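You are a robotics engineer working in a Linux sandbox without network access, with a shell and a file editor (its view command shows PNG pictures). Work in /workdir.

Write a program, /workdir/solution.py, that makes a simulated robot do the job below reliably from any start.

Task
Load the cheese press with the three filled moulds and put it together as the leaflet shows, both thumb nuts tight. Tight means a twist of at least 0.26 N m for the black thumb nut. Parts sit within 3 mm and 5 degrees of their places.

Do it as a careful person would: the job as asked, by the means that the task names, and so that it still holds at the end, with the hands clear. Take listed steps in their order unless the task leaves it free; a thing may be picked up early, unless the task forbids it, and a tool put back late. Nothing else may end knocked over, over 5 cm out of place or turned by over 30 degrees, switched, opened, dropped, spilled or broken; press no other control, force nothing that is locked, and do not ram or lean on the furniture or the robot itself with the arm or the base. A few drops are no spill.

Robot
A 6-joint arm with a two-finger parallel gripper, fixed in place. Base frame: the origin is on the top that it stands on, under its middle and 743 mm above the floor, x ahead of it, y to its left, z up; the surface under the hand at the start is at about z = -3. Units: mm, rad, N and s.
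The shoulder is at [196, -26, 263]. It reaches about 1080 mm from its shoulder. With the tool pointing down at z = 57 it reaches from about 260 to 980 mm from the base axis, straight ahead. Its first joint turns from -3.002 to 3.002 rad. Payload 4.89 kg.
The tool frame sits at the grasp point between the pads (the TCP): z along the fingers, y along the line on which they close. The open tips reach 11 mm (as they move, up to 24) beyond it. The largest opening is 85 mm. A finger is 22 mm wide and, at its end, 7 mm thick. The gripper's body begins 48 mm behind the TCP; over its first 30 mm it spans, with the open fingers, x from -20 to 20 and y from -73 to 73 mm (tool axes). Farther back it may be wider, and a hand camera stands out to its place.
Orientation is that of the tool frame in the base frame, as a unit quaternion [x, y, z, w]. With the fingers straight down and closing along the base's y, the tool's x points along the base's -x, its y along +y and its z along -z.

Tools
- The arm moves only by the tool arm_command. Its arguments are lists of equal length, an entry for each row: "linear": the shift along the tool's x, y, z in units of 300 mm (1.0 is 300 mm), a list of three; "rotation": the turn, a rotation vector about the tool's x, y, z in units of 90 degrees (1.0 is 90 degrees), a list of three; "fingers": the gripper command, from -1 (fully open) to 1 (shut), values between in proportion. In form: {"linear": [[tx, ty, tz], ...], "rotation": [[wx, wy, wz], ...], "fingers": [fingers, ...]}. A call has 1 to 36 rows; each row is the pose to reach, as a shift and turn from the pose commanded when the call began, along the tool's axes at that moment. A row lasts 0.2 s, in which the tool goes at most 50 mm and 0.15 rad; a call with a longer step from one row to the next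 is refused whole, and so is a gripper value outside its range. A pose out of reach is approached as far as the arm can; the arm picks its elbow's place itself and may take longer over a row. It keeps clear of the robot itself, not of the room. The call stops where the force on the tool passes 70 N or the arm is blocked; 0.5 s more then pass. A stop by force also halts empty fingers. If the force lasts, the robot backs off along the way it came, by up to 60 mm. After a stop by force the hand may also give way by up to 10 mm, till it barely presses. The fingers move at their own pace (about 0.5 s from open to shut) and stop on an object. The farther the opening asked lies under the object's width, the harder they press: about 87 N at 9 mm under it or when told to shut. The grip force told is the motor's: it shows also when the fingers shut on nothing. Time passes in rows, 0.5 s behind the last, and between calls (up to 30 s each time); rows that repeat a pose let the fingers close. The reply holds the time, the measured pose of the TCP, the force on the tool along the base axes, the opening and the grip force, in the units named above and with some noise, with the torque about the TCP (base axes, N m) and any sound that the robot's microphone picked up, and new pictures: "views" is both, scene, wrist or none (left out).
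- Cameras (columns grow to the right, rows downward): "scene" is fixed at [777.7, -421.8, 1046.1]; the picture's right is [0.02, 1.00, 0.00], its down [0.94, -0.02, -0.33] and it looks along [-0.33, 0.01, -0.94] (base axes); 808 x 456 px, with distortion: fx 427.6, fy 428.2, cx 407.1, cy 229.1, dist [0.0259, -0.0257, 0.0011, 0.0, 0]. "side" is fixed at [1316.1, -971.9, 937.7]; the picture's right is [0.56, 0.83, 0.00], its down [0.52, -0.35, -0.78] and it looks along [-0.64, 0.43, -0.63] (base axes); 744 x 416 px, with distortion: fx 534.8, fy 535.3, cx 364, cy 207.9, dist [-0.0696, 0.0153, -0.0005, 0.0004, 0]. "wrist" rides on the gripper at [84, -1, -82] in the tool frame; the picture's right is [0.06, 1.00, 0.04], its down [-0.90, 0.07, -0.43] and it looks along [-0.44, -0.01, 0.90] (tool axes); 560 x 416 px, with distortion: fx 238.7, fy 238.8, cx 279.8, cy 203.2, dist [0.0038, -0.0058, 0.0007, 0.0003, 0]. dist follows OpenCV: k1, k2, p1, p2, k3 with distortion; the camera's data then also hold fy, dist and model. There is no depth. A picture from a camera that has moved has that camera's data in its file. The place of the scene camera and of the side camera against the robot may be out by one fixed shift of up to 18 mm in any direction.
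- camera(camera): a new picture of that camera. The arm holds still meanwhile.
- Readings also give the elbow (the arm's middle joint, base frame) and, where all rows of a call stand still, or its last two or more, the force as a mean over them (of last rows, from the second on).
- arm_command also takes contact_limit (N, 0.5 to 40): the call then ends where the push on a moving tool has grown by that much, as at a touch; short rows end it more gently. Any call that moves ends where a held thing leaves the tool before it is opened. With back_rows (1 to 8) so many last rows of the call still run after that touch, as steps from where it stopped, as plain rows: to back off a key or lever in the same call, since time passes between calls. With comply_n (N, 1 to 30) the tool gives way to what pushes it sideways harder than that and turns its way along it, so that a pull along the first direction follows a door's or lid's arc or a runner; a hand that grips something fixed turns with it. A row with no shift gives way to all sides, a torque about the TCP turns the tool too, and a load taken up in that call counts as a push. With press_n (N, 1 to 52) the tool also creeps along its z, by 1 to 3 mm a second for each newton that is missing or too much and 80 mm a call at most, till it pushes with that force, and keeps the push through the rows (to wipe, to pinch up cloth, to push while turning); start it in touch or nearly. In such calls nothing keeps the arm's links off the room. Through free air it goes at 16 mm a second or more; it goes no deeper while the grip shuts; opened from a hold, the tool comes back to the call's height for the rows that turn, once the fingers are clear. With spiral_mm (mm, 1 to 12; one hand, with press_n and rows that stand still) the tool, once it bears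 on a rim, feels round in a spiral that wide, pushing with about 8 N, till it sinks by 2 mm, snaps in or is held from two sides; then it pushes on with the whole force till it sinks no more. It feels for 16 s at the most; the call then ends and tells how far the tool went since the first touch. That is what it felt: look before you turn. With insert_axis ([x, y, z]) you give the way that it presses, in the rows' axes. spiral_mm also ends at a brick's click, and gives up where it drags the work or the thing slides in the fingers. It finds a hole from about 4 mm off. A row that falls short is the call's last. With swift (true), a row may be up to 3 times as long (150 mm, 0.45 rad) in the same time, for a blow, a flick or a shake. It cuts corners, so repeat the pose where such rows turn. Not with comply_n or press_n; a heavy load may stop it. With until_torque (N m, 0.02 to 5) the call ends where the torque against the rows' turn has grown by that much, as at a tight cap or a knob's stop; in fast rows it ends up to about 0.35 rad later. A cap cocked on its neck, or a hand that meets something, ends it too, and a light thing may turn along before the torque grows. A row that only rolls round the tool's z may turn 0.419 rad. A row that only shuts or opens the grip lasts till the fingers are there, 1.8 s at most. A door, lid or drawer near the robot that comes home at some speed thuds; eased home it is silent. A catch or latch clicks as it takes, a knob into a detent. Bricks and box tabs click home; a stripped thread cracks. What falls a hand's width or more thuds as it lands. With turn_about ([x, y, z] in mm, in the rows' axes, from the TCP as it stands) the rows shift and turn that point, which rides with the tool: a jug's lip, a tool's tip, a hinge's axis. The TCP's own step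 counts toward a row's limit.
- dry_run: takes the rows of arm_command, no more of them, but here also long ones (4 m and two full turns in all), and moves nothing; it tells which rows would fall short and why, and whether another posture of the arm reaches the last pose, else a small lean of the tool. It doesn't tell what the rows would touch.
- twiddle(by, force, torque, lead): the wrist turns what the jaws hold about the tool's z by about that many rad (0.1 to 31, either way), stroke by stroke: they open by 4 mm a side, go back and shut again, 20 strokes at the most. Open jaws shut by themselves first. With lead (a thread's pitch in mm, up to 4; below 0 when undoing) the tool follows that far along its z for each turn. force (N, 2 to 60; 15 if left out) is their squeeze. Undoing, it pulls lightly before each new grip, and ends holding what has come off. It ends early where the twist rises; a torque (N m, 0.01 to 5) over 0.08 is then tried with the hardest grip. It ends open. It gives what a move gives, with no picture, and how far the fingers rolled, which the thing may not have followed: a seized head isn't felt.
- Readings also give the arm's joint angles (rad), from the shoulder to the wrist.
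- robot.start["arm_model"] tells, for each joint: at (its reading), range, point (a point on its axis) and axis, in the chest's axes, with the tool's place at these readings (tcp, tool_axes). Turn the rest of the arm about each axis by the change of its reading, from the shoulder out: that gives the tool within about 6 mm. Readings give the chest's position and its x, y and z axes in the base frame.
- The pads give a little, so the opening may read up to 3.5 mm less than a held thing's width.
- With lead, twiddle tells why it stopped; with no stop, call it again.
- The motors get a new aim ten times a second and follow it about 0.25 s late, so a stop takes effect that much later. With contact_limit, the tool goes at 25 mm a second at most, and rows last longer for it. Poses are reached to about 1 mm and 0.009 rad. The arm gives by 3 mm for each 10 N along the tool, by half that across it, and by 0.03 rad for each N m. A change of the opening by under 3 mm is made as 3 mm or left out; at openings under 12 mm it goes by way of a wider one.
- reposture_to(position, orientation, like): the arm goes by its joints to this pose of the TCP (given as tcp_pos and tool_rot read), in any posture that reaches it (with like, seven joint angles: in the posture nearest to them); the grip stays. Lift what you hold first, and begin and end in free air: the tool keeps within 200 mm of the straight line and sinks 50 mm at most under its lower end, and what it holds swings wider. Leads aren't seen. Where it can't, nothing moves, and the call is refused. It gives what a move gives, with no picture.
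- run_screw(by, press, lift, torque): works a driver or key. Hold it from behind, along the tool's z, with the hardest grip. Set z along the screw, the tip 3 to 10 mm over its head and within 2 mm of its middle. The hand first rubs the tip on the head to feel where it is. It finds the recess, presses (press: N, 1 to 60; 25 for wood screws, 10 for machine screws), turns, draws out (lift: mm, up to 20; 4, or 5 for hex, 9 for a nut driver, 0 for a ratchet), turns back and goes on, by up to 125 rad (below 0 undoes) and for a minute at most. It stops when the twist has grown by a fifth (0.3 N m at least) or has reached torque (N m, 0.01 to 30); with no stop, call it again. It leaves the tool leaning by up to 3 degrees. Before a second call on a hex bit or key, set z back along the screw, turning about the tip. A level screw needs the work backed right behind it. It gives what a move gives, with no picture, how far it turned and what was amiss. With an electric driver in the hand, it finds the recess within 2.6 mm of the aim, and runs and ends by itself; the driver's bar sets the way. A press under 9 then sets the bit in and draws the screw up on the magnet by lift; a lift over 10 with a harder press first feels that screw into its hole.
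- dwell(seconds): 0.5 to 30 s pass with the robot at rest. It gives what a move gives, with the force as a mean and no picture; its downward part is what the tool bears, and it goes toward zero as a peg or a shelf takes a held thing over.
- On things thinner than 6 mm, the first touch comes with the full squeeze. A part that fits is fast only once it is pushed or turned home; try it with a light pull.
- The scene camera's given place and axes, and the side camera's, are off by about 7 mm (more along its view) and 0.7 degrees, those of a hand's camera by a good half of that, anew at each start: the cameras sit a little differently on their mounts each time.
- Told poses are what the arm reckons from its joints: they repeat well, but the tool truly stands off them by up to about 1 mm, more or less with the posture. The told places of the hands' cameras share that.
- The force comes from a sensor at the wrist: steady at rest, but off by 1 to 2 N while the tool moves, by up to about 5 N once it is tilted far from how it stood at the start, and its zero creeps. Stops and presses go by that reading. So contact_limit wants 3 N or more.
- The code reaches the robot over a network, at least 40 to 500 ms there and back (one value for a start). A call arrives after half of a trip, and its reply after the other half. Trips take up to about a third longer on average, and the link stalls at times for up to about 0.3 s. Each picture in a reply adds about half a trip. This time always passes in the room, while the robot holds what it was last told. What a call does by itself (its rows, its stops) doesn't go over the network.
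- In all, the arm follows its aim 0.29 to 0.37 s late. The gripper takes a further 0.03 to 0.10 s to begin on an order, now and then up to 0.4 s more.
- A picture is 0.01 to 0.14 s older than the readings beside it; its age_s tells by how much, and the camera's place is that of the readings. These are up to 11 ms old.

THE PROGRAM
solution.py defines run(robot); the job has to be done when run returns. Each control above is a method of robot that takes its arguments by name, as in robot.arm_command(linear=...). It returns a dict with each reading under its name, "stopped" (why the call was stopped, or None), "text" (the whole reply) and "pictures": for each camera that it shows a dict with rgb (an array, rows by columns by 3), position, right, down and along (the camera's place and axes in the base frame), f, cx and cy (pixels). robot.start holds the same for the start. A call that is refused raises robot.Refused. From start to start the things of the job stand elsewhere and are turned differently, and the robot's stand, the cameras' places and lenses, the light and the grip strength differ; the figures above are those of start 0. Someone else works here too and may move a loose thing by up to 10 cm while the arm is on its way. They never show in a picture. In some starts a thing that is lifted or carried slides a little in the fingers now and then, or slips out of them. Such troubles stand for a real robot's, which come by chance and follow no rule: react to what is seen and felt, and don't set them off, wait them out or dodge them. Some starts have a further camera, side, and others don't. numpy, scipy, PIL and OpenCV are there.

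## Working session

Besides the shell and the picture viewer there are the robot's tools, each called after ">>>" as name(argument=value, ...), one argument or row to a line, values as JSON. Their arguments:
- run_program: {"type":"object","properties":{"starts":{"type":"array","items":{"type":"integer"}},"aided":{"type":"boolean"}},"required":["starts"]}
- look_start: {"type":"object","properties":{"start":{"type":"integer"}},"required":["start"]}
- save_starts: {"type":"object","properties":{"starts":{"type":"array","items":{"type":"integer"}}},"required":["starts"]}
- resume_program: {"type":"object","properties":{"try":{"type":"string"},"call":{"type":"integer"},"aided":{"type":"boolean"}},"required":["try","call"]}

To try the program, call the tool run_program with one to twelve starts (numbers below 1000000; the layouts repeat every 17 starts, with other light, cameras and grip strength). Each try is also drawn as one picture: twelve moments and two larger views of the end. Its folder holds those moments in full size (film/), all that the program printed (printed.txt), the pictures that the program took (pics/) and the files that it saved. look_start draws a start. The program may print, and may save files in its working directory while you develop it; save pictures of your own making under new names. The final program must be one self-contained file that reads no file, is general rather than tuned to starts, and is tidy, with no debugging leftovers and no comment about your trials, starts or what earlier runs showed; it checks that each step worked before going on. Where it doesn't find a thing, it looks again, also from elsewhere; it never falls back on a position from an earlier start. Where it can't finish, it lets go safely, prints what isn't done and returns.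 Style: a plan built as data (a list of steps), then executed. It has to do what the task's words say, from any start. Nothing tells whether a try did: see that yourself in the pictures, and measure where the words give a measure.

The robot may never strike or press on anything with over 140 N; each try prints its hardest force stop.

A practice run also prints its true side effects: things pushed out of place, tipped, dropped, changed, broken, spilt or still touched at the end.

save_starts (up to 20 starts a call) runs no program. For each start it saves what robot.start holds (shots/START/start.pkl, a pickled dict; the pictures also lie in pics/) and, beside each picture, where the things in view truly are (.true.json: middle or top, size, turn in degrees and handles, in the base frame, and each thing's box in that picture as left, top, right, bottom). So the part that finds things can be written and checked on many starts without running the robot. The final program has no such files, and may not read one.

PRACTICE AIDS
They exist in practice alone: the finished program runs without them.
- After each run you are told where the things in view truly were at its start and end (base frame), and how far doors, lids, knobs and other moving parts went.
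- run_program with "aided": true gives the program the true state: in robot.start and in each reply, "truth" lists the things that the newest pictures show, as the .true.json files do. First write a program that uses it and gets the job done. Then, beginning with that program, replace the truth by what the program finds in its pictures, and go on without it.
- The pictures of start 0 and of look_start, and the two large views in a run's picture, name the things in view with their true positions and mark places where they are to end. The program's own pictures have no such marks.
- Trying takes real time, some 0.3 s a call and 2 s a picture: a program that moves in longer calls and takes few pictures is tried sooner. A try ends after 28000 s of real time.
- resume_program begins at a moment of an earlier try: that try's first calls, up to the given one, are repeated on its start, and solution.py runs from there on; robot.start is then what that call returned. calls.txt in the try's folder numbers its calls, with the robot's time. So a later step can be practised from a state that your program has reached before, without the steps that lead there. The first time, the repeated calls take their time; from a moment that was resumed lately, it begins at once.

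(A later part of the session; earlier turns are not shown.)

```bash
cd /workdir && cat dev/f_cell.py; sed -n 283,300p dev/g_job.py
```

```text
# ------------------------------------------------------------------------------- the work place

LIES_AT = {BLOCK: 7, MOULD: 3, FOLLOWER: 3, WOOD: 18, SPRING: 4, STEEL: 18, NUT: 4}
WIDE = 85.0
HIGH = 330.0


class Cell:
    """What is known of the table, and ways across it that touch nothing."""

    def __init__(self, robot, wanted):
        self.robot = robot
        self.arm = Arm(robot)
        self.linkage = self.arm.linkage
        self.wanted = wanted
        self.mounts = []
        self.mount_error = np.eye(4)
        self.scene_error, self.cast = np.zeros(3), np.zeros(2)
        self.base = self.leaflet = self.held = self.plate = self.stray = None
        self.loose, self.free_spots, self.fitted = [], [], {}

    # Pictures

    def look(self):
        view = View(self.robot.camera(camera="wrist")["pictures"]["wrist"], self.arm.opening)
        self.mounts.append(inverse(self.arm.T) @ view.told)
        mount = np.mean(self.mounts, 0)
        view.tool = view.told @ inverse(pose(mount[:3, 3], turn_of(mount)))
        view.T = view.told @ self.mount_error
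        view.cast = self.cast
        return view

    def overview(self):
        view = View(self.robot.camera(camera="scene")["pictures"]["scene"])
        view.T = shifted(view.told, self.scene_error)
        view.cast = view.colour_cast(self.base.at if self.base else view.middle())
        return view

    def missing(self, kind):
        return self.wanted.count(kind) - sum(thing.kind is kind for thing in self.fitted.values())

    def fixtures(self):
        return [thing for thing in (self.base, self.leaflet, *self.fitted.values()) if thing]

    def is_loose(self, thing):
        taken = any(other.kind is thing.kind and norm((other.at - thing.at)[:2]) < 12 for other in self.fitted.values())
        return not taken and 230 < norm((thing.at - self.linkage.origin)[:2]) < 1130

    def is_odd(self, thing):
        """Whether a part lies otherwise than upright on the table, the tray or the board."""
        return tilt_of(thing.T) > 0.07 or abs(thing.at[2] - self.base.at[2] - LIES_AT[thing.kind]) > 10

    def all_of(self, kind):
        return [thing for thing in self.loose if thing.kind is kind]

    def renew(self, kind, things):
        self.loose = [thing for thing in self.loose if thing.kind is not kind] + things[:self.missing(kind)]

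    def bare_spots(self, view):
        """Flat spots between the things on the table: no edge shows near them."""
        points = grid(self.base.at, 520, 4)
        flat, size = points.reshape(-1, 3), points.shape[:2]
        slopes = np.dstack(np.gradient(np.log(view.sample(view.project(points)) + 25), axis=(0, 1)))
        hidden = np.any([thing.hides(view.T[:3, 3], flat) for thing in self.fixtures() + [self.arm]], 0) | ~view.shows(flat)
        room = 4 * ndimage.distance_transform_edt((norm(slopes) < 0.07) & ~hidden.reshape(size))
        corners = np.vstack([self.obstacles(but=self.leaflet)] + [thing.at for thing in self.fixtures()])
        outside = np.c_[flat[:, :2], np.ones(len(flat))] @ ConvexHull(corners[:, :2]).equations.T
        room[(outside.max(1) > 10).reshape(size) | (norm((points - self.linkage.origin)[..., :2]) < 330)] = 0
        spots = []
        while room.max() > 38 and len(spots) < 25:
            spots.append(flat[room.argmax()])
            room[norm(points - spots[-1]) < 45] = 0
        return spots

    def survey(self, view):
        """Notes roughly where the loose parts are."""
        for kind, level in LIES_AT.items():
            found = search(view, kind, self.base.scale, self.base.at + level * UP, 480 if kind.long else 680,
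                           self.missing(kind) + 2, self.fixtures()[1:] + [self.arm])
            self.renew(kind, [thing for thing in found if self.is_loose(thing) and thing.score > 0.2])

    def scan(self, view, around, radius):
        """Brings the upright parts around a point up to date from a picture of the hand's camera."""
        odd = [thing for thing in self.loose if self.is_odd(thing)]
        for kind, level in LIES_AT.items():
            old = self.all_of(kind)
            if len(old) >= self.missing(kind) and all(norm(thing.at - around) > radius + 130 for thing in old):
                continue
            middle = np.r_[around[:2], self.base.at[2] + level]
            found = []
            for guess in search(view, kind, self.base.scale, middle, radius, self.missing(kind) + 1, self.fixtures()[1:] + odd):
                if guess.score > 0.35:
                    thing = refine(guess, [view], depth=4, tilt=0.02 * kind.long, reaches=(4, 3, 2, 2))
                    thing.score = np.sqrt(thing.score * guess.score)
                    if thing.score > 0.52 and self.is_loose(thing):
                        found.append(thing)
            found.sort(key=lambda thing: -thing.score)
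            unseen = [thing for thing in old
                      if thing not in odd and all(norm(thing.at - new.at) > 25 for new in found)
                      and (norm(thing.at - middle) > radius - 20 or not self.in_view(thing, view))]
            self.renew(kind, [thing for thing in old if thing in odd] + found + unseen)

    def in_view(self, thing, view):
        points = thing.point(thing.kind.skin[::5])
        return view.shows(points, 12).mean() > 0.9 and unit(view.T[:3, 3] - thing.at)[2] > 0.8

    def inspect(self, guess):
        """Measures a part that may lie in any way, from all sides. None if it is not there."""
        views = self.view_round(guess.middle + 60 * guess.kind.long * UP)
        if len(views) < 2:
            return None
        others = [thing for thing in self.fixtures() + self.loose if thing is not guess]
        thing = (measure_long if guess.kind.long else measure_round)(guess, views, others, self.base.at[2])
        return thing if thing.score > (0.66 if guess.kind is MOULD else 0.45 if guess.kind.long else 0.36) else None

    def suspects(self, kind, spot, turn):
        """What looks like a part of the kind, seen from over a spot."""
        yaw = np.arctan2(*(self.linkage.origin - spot)[1::-1]) + turn
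        stand = self.reachable(self.raised(hand(spot * (1, 1, 0) + 50 * heading(yaw), yaw), HIGH))
        blind = self.fixtures()[1:] + self.loose
        found = []
        for view in self.view_from([stand]):
            for level in (4, 30, 75, 120, 155):
                around, radius = (spot, 240) if level < 50 else (self.base.at, 150)
                around = np.r_[around[:2], self.base.at[2] + level]
                if norm((around - spot)[:2]) < 300:
                    found += (search_long if kind.long else search_fallen)(view, kind, self.base.scale, around, radius, 3, blind)
        return found

    def hunt(self, kind):
        """Looks all over the table for a part that may lie in any way, beginning where it was lost."""
        start, self.stray = self.base.at if self.stray is None else self.stray, None
        spots = [spot for spot in grid(self.base.at, 600, 300).reshape(-1, 3)
                 if norm(spot - self.base.at) < 700 and 350 < norm((spot - self.linkage.origin)[:2]) < 1150]
        stands = [(start, 1.5), (start, -1.5)] + [(spot, 0) for spot in sorted(spots, key=lambda spot: norm(spot - start))]
        guesses, ruled_out = [], []

        def is_new(thing):
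            return self.is_loose(thing) and all(norm(thing.middle - other.middle) > 18 for other in self.all_of(kind))

        for stand in stands:
            guesses += self.suspects(kind, *stand)
            least, tries = (0.15, 6) if stand is stands[-1] else (0.33, 2)
            for _ in range(tries):
                guess = best_of(guess for guess in guesses if guess.score > least and is_new(guess)
                                and all(norm(guess.middle - spot) > 25 for spot in ruled_out))
                if guess:
                    ruled_out.append(guess.middle)
                    thing = self.inspect(guess)
                    if thing and is_new(thing):
                        self.renew(kind, [thing] + self.all_of(kind))
                        return

    # Room

    def obstacles(self, but=None):
        things = [thing for thing in self.fixtures() + self.loose if thing is not but]
        return np.vstack([np.zeros((0, 3))] + [thing.point(thing.kind.skin) for thing in things])

    def gaps(self, T, opening, points):
        """The room left around the fingers and around the rest of the hand."""
        local = apply(inverse(T), points)
        local = local[np.all(np.abs(local - (25, 0, -60)) < (110, 105, 120), 1)]
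        gaps = []
        for box in hand_boxes(opening):
            gaps.append(box.distance(local).min(initial=30.0))
            if len(gaps) > 4:
                lowest = T[2, 3] + np.minimum(box.low * T[2, :3], box.high * T[2, :3]).sum()
                gaps.append(lowest - self.base.at[2] - 15)
        return min(gaps[:4]), min(gaps[4:])

    def arm_cost(self, T, points):
        """A price for the links coming near things; infinite out of reach."""
        state = self.linkage.solve(T, 4)
        if state is None or abs(state[0]) > self.linkage.roll_limit + 0.04:
            return np.inf
        lowest = min(min(a[2], b[2]) - radius for a, b, radius in state[1][2:])
        points = points[points[:, 2] > min(lowest - 15, self.base.at[2] + 100)]
        gaps = [line_distance(points, a, b).min(initial=500.0) - radius for a, b, radius in state[1]]
        return 1.2 * max(0, 3 - gaps[0]) + 0.3 * max(0, 15 - min(*gaps[1:], lowest - self.base.at[2] - 20)) ** 2

    def route_cost(self, stops, opening, points):
        poses = [self.arm.T]
        for stop in stops:
            leg = self.linkage.line(poses[-1], stop, 25.0)
            if leg is None:
                return np.inf
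            poses += leg
        cost = 0.3 * len(poses)
        for T in poses[1:]:
            near = points[(norm(points - T[:3, 3]) < 230) & (points[:, 2] > T[2, 3] - 110)]
            gap = min(self.gaps(T, opening, near))
            if self.held:
                held = self.held.moved(T @ self.held.T)
                gap = min(gap, held.kind.bounds.distance(held.local(near)).min(initial=30.0))
            cost += 0.3 * max(0, 20 - gap) ** 2 + 1000 * (gap < -2) + 0.3 * self.arm_cost(T, points)
        return cost

    def raised(self, T, height):
        """The pose lifted to a height, and drawn toward the robot as far as it has to be."""
        T = shifted(T, max(height - T[2, 3], 0) * UP)
        inward = unit((self.linkage.origin - T[:3, 3]) * (1, 1, 0))
        return next((U for U in (shifted(T, k * inward) for k in range(0, 250, 5)) if self.linkage.solve(U, 6)), T)

    def travel(self, goal, opening=None):
        points = self.obstacles()
        opening = None if self.held else opening
        width = max(self.arm.opening, opening or 0)
        routes = [[goal]] + [[self.raised(self.arm.T, height), self.raised(goal, height), goal]
                             for height in self.base.at[2] + np.array([130, 175, 220, 255, 290, 350])]
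        costs = [self.route_cost(route, width, points) for route in routes]
        if min(costs) == np.inf:
            raise OutOfReach("there is no way to a pose")
        if not self.arm.move(*routes[np.argmin(costs)], opening=opening, step=30.0 if self.held else 45.0):
            reason = self.arm.reply["stopped"]
            raise Trouble(f"the arm was stopped on its way ({reason})") if reason else OutOfReach("the arm fell short of a pose")
        if norm((goal - self.arm.aim)[:3, 3]) > 1.5:
            self.arm.move(goal)

    def reachable(self, T):
        """The pose, or the nearest one turned about the vertical that the last joint allows."""
        turned = (upright(T[:3, 3], turn) @ pose(-T[:3, 3]) @ T for turn in (0, 0.15, -0.15, 0.3, -0.3))
        return next((U for U in turned if self.linkage.reaches(U)), None)

    def view_from(self, poses):
        """Pictures from the poses, in the order that turns the hand least."""
        views = []
        for T in sorted((T for T in poses if T is not None), key=lambda T: self.linkage.solve(T)[0], reverse=self.arm.roll > 0):
            with contextlib.suppress(OutOfReach):
                self.travel(T, WIDE)
                views.append(self.look())
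        return views

    def view_round(self, at):
        """Pictures of a spot from four sides, from as close as there is room."""
        points, poses = self.obstacles(), []
        for yaw in np.arctan2(*(at - self.linkage.origin)[1::-1]) + np.radians([35, 125, 215, 305]):
            options = (self.raised(hand(at + (20 + height / 7) * heading(yaw) + height * UP, yaw), 0) for height in range(70, 320, 30))
            poses.append(next((T for T in options if self.linkage.reaches(T) and min(self.gaps(T, WIDE, points)) > 20
                               and self.arm_cost(T, points) < 40), None))
        return self.view_from(poses)

    # The press

    def spot_base(self, view, around, radius):
        scales = [self.base.scale] if self.base else (0.93, 1.0, 1.07)
        found = [thing for scale in scales for thing in search(view, BASE, scale, around, radius)]
        return max((thing for thing in found if thing.score > 0.25), key=lambda thing: thing.score, default=None)

    def view_press(self, stands):
        """Pictures from poses (x, y, z, yaw, lean) in the frame of the base."""
        return self.view_from([self.reachable(self.base.T @ hand(stand[:3], *np.radians(stand[3:]))) for stand in stands])

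    def calibrate(self, views, reaches):
        """Fits the base's pose, the parts' scale and the error of the camera's mount to the views."""
        base, error = self.base, self.mount_error

        def trial(x):
            T = base.T @ upright(x[:3], x[3])
            if self.plate is not None:
                T[2, 3] = self.plate - PLATE * (base.scale + x[4])
            return Thing(BASE, T, base.scale + x[4]), error @ pose(x[5:8], x[8:])

        def place(x, view):
            thing, mount = trial(x)
            return inverse(view.told @ mount) @ thing.matrix

        fit = Fit(BASE, views, place, (10, 10, 10, 0.1, 0.05, 4, 4, 4, 0.008, 0.008, 0.008), reaches)
        self.base, self.mount_error = trial(fit.x)
        for view in views:
            view.T = view.told @ self.mount_error
        return min(refine(self.base, [view], 0.01, 0.01, 1e-4, reaches=(2,)).score for view in views)

    def sight_press(self):
        """A first idea of where the base stands."""
        self.base = self.plate = None
        stands = [self.arm.T] + [hand(self.linkage.origin * (1, 1, 0) + 620 * heading(angle), angle + np.pi)
                                 for angle in np.radians([10, -30, -70, 45])]
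        for T in stands:
            self.arm.move(self.raised(self.arm.T, HIGH), self.raised(T, HIGH), opening=WIDE)
            for take in (self.overview, self.look):
                view = take()
                self.base = self.spot_base(view, view.middle(), 500)
                if self.base:
                    return
        raise Trouble("the press base is not to be seen")

    def find_press(self):
        self.sight_press()
        self.arm.move(self.raised(hand(self.base.at, np.arctan2(*-self.base.at[1::-1])), HIGH))
        first = self.look()
        first.cast = self.cast = first.colour_cast(self.base.at)
        guess, self.base = self.base, None
        self.base = self.spot_base(first, guess.at, 150)
        if not self.base:
            raise Trouble("the press base is not where it seemed to be")
        views = self.view_press([(70, 0, 235, 0, -18), (0, 30, 235, 90, 12), (-70, 0, 235, 180, -18), (0, -30, 235, 270, 12)])
        if self.calibrate(views, (12, 10, 8, 6, 4, 3, 2, 2)) < 0.4:
            raise Trouble("the pictures of the press base do not agree")
        self.leaflet = find_leaflet(views + [first], self.base)
        views += self.view_press([(55, 0, 185, 0, -12), (0, -10, 95, 90, 0), (-55, 0, 185, 180, -12), (0, 10, 95, 270, 0)])
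        self.calibrate(views, (4, 3, 2))
        self.feel_plate()
        if self.calibrate(views, (4, 3, 2, 2, 2)) < 0.4:
            raise Trouble("the pictures of the press base do not agree")

    def feel_top(self, at):
        """Touches a spot on the press from above, and gives its true height."""
        stands = [self.reachable(hand(at + 42 * UP, yaw_of(self.base.T) + sign * np.pi / 2)) for sign in SIGNS]
        stands, points = [T for T in stands if T is not None], self.obstacles()
        if not stands:
            raise OutOfReach("a spot on the press is out of reach")
        self.travel(min(stands, key=lambda T: abs(self.linkage.solve(T)[0] - self.arm.roll) - self.gaps(T, 14, points)[1]), 14)
        if self.arm.shift(-33 * UP, step=1.0, contact_limit=4):
            raise Trouble("the fingers did not meet the press")
        height = self.arm.T[2, 3] - finger_reach(self.arm.opening)
        self.arm.shift(25 * UP)
        return height

    def feel_plate(self):
        """Touches the base, which tells how far the camera sits from the finger tips."""
        self.plate = self.feel_top(self.base.point(PLATE * UP))
        rise = (self.plate - self.base.point(PLATE * UP)[2]) * UP
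        camera = self.arm.T @ self.mounts[0]
        self.mount_error = pose(rise @ camera[:3, :3]) @ self.mount_error

    def move_base(self, T):
        change = T @ inverse(self.base.T)
        self.base = self.base.moved(upright(T[:3, 3], yaw_of(T)))
        self.fitted = {key: thing.moved(change @ thing.T) for key, thing in self.fitted.items()}

    def see_base(self, views, guess, reaches):
        held = [self.held.moved(view.tool @ self.held.T) for view in views if self.held]
        return refine(guess, views, 6, 0.01, 0.05, reaches=reaches, others=list(self.fitted.values()) + held)

    def refind_base(self):
        """Looks for the press anew, from all sides. True if it has not moved."""
        views = self.view_press([(*70 * heading(np.radians(yaw))[:2], 250, yaw, 0) for yaw in (0, 90, 180, 270)])
        guesses = [self.base] + [thing for view in views for thing in search(view, BASE, self.base.scale, self.base.at, 150)]
        seen = best_of(self.see_base(views, guess, (8, 6, 4, 3, 2, 2)) for guess in guesses if views)
        if not seen or seen.score < 0.3:
            raise Trouble("the press is not to be found any more")
        old = yaw_of(self.base.T)
        seen = seen.moved(upright(seen.at, old + wrap(yaw_of(seen.T) - old, np.pi)))
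        still = norm(seen.point(POSTS) - self.base.point(POSTS)).max() < 0.8
        if not still:
            self.move_base(seen.T)
        return still

    def check_base(self, view, spots):
        """Follows a shift of the press. True if the spots on it are where they were thought to be."""
        seen = self.see_base([view], self.base, (3, 2, 2))
        wider = self.see_base([view], self.base, (9, 6, 4, 3, 2, 2))
        seen = wider if wider.score > seen.score + 0.05 else seen
        return (seen.score > 0.3 and norm(seen.point(spots) - self.base.point(spots)).max() < 2.2) or self.refind_base()

    def stand_back(self):
        """Takes the arm to where it covers least of the table for the fixed camera."""
        eye = np.array(self.robot.start["pictures"]["scene"]["position"])
        table = grid(self.base.at, 480, 40).reshape(-1, 3)
        out = (self.base.at - self.linkage.origin)[:2]
        table = table[(norm(table - self.base.at) < 480) & ((table - self.base.at)[:, :2] @ unit(out) > -250)]
        points, options = self.obstacles(), []
        for angle in np.arctan2(out[1], out[0]) + np.radians(np.arange(-30, 61, 15)):
            T = hand(self.linkage.origin * (1, 1, 0) + 400 * heading(angle) + HIGH * UP, angle + np.pi)
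            options.append((100 * self.arm.hides(eye, table, T).mean() + self.arm_cost(T, points), T))
        self.travel(min(options, key=lambda option: option[0])[1], WIDE)

    def find_parts(self):
        self.stand_back()
        view = self.overview()
        seen = self.spot_base(view, self.base.at, 60)
        if seen:
            self.scene_error += self.base.at - seen.at
            view.T = shifted(view.told, self.scene_error)
        self.leaflet = self.leaflet or find_leaflet([view], self.base)
        self.survey(view)
        self.free_spots = self.bare_spots(view)

        if self.held.kind.long:
            return self.source.T @ inverse(self.held.T)
        points, lean = self.obstacles(), righting(self.held, self.grip.width)[1]
        options = []
        for (number, spot), yaw in itertools.product(enumerate(self.free_spots), np.radians(np.arange(0, 360, 15))):
            part = self.held.moved(hand((0, 0, 0), yaw, lean) @ self.held.T)
            T = hand(spot - np.r_[part.middle[:2], part.lowest()], yaw, lean)
            poses = [T, shifted(T, 35 * UP), T @ pose((0, 0, -45))]
            if tilt_of(part.T) > np.radians(part.kind.rights + 1):
                again = hand(spot + part.kind.width / 2 * UP, np.arctan2(*part.T[1::-1, 2]), 0.45) @ pose((0, 0, -18))
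                poses += [again @ upright((0, 0, -rise), turn) for rise, turn in ((0, 0), (65, 0.25), (65, -0.25))]
            if all(self.linkage.reaches(U) for U in poses):
                near = points[norm(points - spot) < 280]
                room = norm((near - spot)[:, :2]).min(initial=100.0) - part.kind.width / 2
                fingers, body = np.min([self.gaps(U, self.grip.width + 10, near) for U in poses], 0)
                price = 0.1 * max(0, 30 - room) ** 2 + 2 * max(0, 8 - fingers) ** 2 + 0.5 * max(0, 15 - body) ** 2
                price += max(self.arm_cost(U, points) for U in poses) + abs(self.linkage.solve(T)[0] - self.arm.roll)
                options.append((price + 0.02 * norm(spot - self.source.at) + number, number, T))
```

```bash
cd /workdir && cat dev/debug.py dev/exp3.py tmp/story.py tmp/ed.py
```

```text
# ---- development wrapper
import pickle as _pk, time as _tm, sys as _sys, traceback as _tb
np.set_printoptions(suppress=True, linewidth=200, precision=2)
_LOG=[]; _N=[0]; _F=open('dbg.txt','w'); _T=[0]
def _p(*a): print(f'[{_N[0]} {_T[0]:.0f}s]',*a,file=_F,flush=True)
def _d(t): return f"{t.kind.name} {t.at.round(1)} yaw {np.degrees(yaw_of(t.T)):.1f} tilt {np.degrees(tilt_of(t.T)):.1f} sc {t.score:.2f}" if t else None
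def _rel(a,b):
    m=a.point((0,0,a.kind.height/2))-b.point((0,0,b.kind.height/2)); return f"d {m.round(2)} r {np.degrees(turn_of(a.T@inverse(b.T))).round(2)} sc {a.score:.2f}"
class _Spy:
    def __init__(s,r): s.r=r; s.start=r.start; s.Refused=r.Refused; s.drop=None
    def dropper(s,k):
        pts=np.vstack([[0,0,0],k['linear']])*300; d=np.cumsum(norm(np.diff(pts,axis=0)))
        if 'contact_limit' in k or 'press_n' in k: s.drop=None; return s.r.arm_command(**k)
        if d[-1]<s.drop: s.drop-=d[-1]; return s.r.arm_command(**k)
        i=int(np.argmax(d>=s.drop)); m=min(i+3,len(d)); f=k['fingers'][0]; s.drop=None; i=min(i+1,m-1)
        s.r.arm_command(linear=k['linear'][:m],rotation=k['rotation'][:m],fingers=[f]*i+[max(f-.9,-1)]*(m-i))
        r=s.r.arm_command(linear=[[0,0,0]],rotation=[[0,0,0]],fingers=[f]); r['stopped']='INJECTED: the held thing left the tool'; return r
    def __getattr__(s,n):
        def call(**k):
            _N[0]+=1; r=s.dropper(k) if n=='arm_command' and s.drop else getattr(s.r,n)(**k); _T[0]=r.get('time',_T[0])
            if n!='camera':
                known=('stopped','mean force','time','tcp_pos','tool_rot','wrist_force','moment','opening','gripper_force','joint','elbow','chest')
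                extra=[l for l in r['text'].split('\n') if not l.startswith(known)]
                _p('   .',n if n!='arm_command' else len(k['linear']),{a:b for a,b in k.items() if a not in('linear','rotation','fingers','insert_axis')} or '',r['tcp_pos'],'roll',r['joint angles'][6],'F',r['wrist_force'],'M',r['moment'],'o',r['opening'],r['gripper_force'],('STOP '+str(r['stopped']).split('; the commanded')[0]) if r['stopped'] else '',extra or '')
            if 'truth' in r: s.truth=r['truth']
            s.last=r
            return r
        return call
def _wrap(cls,name,after):
    f=getattr(cls,name,None)
    if f is None: return
    def g(self,*a,**k):
        pre=dict(vars(self))
        try: r=f(self,*a,**k)
        except Trouble as e: _p('TROUBLE in',name,e); raise
        after(self,pre,r,*a); return r
    setattr(cls,name,g)
_WORD={NUT:'nut',SPRING:'spring',FOLLOWER:'follower',MOULD:'mould',STEEL:'steel top',WOOD:'wooden',BLOCK:'block'}
def _tr(s,th):
    t=min((t for t in s.robot.last.get('truth') or [] if _WORD[th.kind] in t['name']),key=lambda t:norm(th.middle-t['centre']),default=None)
    return f"TRUE off {(th.middle-t['centre']).round(1)} {[(k,v) for k,v in t.items() if 'tilt' in k]}" if t else ''
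def _pack(t): return t and (t.kind.name,t.T,t.scale,t.score)
def _look(s,pre,v,*a):
    _LOG.append(dict(n=_N[0],tag=_sys._getframe(2).f_code.co_name,pictures=s.robot.last['pictures'],tool=v.tool,T=v.T,opening=v.opening,cast=v.cast,truth=s.robot.last.get('truth'),base=_pack(s.base),leaflet=_pack(s.leaflet),held=_pack(s.held),loose=[_pack(t) for t in s.loose],fitted=[_pack(t) for t in s.fitted.values()]))
_wrap(Cell,'look',_look); _wrap(Cell,'overview',_look)
_wrap(Cell,'calibrate',lambda s,p,r,*a:_p('calib',round(r,2),_d(s.base),round(s.base.scale*290,1),s.mount_error[:3,3],np.degrees(turn_of(s.mount_error))))
_wrap(Cell,'find_parts',lambda s,p,r,*a:_p('leaflet',_d(s.leaflet),'\n   '+'\n   '.join(map(_d,s.loose))))
_wrap(Cell,'scan',lambda s,p,r,*a:_p('scan +',[_d(t) for t in s.loose if t not in p['loose']],'-',[_d(t) for t in p['loose'] if all(norm(t.at-u.at)>20 for u in s.loose)]))
_wrap(Cell,'inspect',lambda s,p,r,*a:_p('inspect',_sys._getframe(2).f_code.co_name,_d(a[0]),'->',_d(r),_tr(s,r or a[0])))
_wrap(Cell,'suspects',lambda s,p,r,*a:_p('suspects',a[1],[(t.middle.round().tolist(),round(float(t.score),2)) for t in sorted(r,key=lambda t:-t.score)[:5]]))
_wrap(Job,'sits',lambda s,p,r,*a:_p('  sits',r,_rel(a[0],s.in_place(a[1]))) if norm(a[0].at-s.in_place(a[1]).at)<30 else 0)
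_wrap(Job,'set_down',lambda s,p,r,*a:_p('set_down',_d(s.loose[-1])))
_wrap(Job,'plan_rest',lambda s,p,r,*a:_p('  rest',r[:3,3],'lean',round(np.degrees(-np.arcsin(r[2,0])))))
_wrap(Job,'press_yaw',lambda s,p,r,*a:_p('  press yaw',np.degrees(r).round(2),round(_SB[-1],2)))
_wrap(Job,'approach',lambda s,p,r,*a:_p('approach',_d(r)))
_wrap(Job,'plan_grip',lambda s,p,r,*a:_p('  grip',a[0].kind.name,round(r[0],1),'lean',round(np.degrees(-np.arcsin(r.T[2,0]))),'w',round(r.width),'open',round(r.opening),'depth',round(r.depth),'slack',round(r.slack,1)))
_wrap(Job,'take',lambda s,p,r,*a:_p('held',_d(s.held),'seen',_rel(s.held_seen,s.held)))
_wrap(Job,'sink',lambda s,p,r,*a:_p('lowered',round(r,1),a[0].kind.name,s.base.local((s.arm.T@s.held.T)[:3,3])-(a[0].x,0,a[0].seat),'F',s.arm.force))
_wrap(Job,'feel_in',lambda s,p,r,*a:_p('  spiral ->',round(s.felt(),1)))
_wrap(Job,'feel_plate',lambda s,p,r,*a:_p('plate',s.plate,'seen',s.base.point(PLATE*UP)[2]))
_wrap(Job,'shows_well',lambda s,p,r,*a:_p('  shows',_sys._getframe(2).f_code.co_name,a[0].kind.name,round(r,2)))
_wrap(Job,'check_hold',lambda s,p,r,*a:_p('  hold',r,'' if r else 'SLIDE '+_rel(s.held,p['held'])))
_wrap(Job,'check_base',lambda s,p,r,*a:_p('  base',r,_rel(_SS[-2],p['base']),[round(x,2) for x in _SB[-2:]]))
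_SB=[]; _SS=[]
_wrap(Job,'see_base',lambda s,p,r,*a:(_SB.append(float(r.score)),_SS.append(r)))
_wrap(Job,'start_thread',lambda s,p,r,*a:_p('thread',r,s.arm.force))
for _n in ('screw','run_down','level','tighten'): _wrap(Job,_n,lambda s,p,r,*a,_n=_n:_p(_n,r,{k[1]:round(float(v.at[2]-s.stack_top),2) for k,v in s.fitted.items() if k[0] is NUT}))
_wrap(Job,'feel_top',lambda s,p,r,*a:_p('felt top',round(r,2),'off',round(r-a[0][2],2)))
_wrap(Job,'topple',lambda s,p,r,*a:_p('toppled'))
_wrap(Job,'refind_base',lambda s,p,r,*a:_p('refind',_sys._getframe(2).f_code.co_name,r,_rel(max(_SS[-5:],key=lambda t:t.score),p['base'])))
for _n in ('fit','seat','reach_for','mount','grip_nut','find_press','travel','line_up'): _wrap(Job,_n,lambda *a:0)
_ex=Job.execute
def _execute(s,step):
    _p('=== STEP',describe(step),step.x,'real',round(_tm.time()-_T0)); _pk.dump(_LOG,open('log.pkl','wb')) if 0 else 0
    return _ex(s,step)
Job.execute=_execute
_T0=_tm.time()
_run=run
def run(robot):
    t0=_tm.time()
    try: _run(_Spy(robot))
    except Exception: _p(_tb.format_exc()); print(_tb.format_exc()[-400:])
    finally:
        _p('real',round(_tm.time()-t0),'cpu',round(_tm.process_time())); _pk.dump(_LOG,open('log.pkl','wb'))

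_lu=Job.line_up; _done=set(); _rng=[]
def _line_up(s,step):
    if not _rng: _rng.append(np.random.default_rng(int(abs(s.robot.start['pictures']['scene']['position'][0])*10)))
    if step not in _done and _rng[0].random()<_CHANCE[step.kind]: s.robot.drop=_rng[0].uniform(15,170)
    _done.add(step)
    try: return _lu(s,step)
    finally: s.robot.drop=None
Job.line_up=_line_up
_CHANCE={BLOCK:.3,MOULD:.5,FOLLOWER:.4,WOOD:.5,STEEL:.5,SPRING:.8,NUT:.8}
import sys,re
for run in sys.argv[1:]:
    print('==',run,end=''); last=None; step=''
    for l in open(run+'/dbg.txt'):
        m=re.match(r'\[(\d+) (\d+)s\] (.*)',l)
        if not m: continue
        n,t=m[1],m[3]; o=None
        if 'STEP' in t: step=f"\n [{n}] "+t[9:].split(' real')[0]+':'
        elif 'INJECTED: the' in t and 'TROUBLE' not in t: o='DROP'
        elif 'left the tool' in t and 'TROUBLE' not in t: o='SLIP'
        elif t.startswith('suspects'): o='s'
        elif t.startswith('inspect'):
            k=re.search(r'-> .*tilt (\S+) sc (\S+)',t); o='i'+t.split()[1][0]+(f"({float(k[1]):.0f},{k[2]})" if k else '-')
        elif t.startswith('set_down'): o='set'+re.search(r'tilt (\d+)',t)[1]
        elif 'SLIDE' in t: o='slide'
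        elif t.startswith('  spiral'): o='sp'
        elif t.startswith('  base False'): o='basemoved'
        elif t.startswith('lowered False'): o='NOTIN'
        elif t.startswith('TROUBLE'):
            msg=' '.join(t.split()[3:])
            if (n,msg)!=last and 'left the tool' not in msg: o=f'<{n} {msg[4:50]}>'
            last=(n,msg)
        elif t.startswith('real'): o='\n '+t; step=''
        if o: print(step+' '+o,end=''); step=''
    print()
def sub(path, old, new):
    s=open(path).read(); assert s.count(old)==1,(path,old[:60],s.count(old)); open(path,'w').write(s.replace(old,new))
def between(path, a, b, new):
    s=open(path).read(); i=s.index(a); j=s.index(b,i); open(path,'w').write(s[:i]+new+s[j:])
A,B,C,S,E,F,G,D=['dev/'+n+'.py' for n in ('a_head','b_arm','c_shapes','d_see','e_find','f_cell','g_job','debug')]
```

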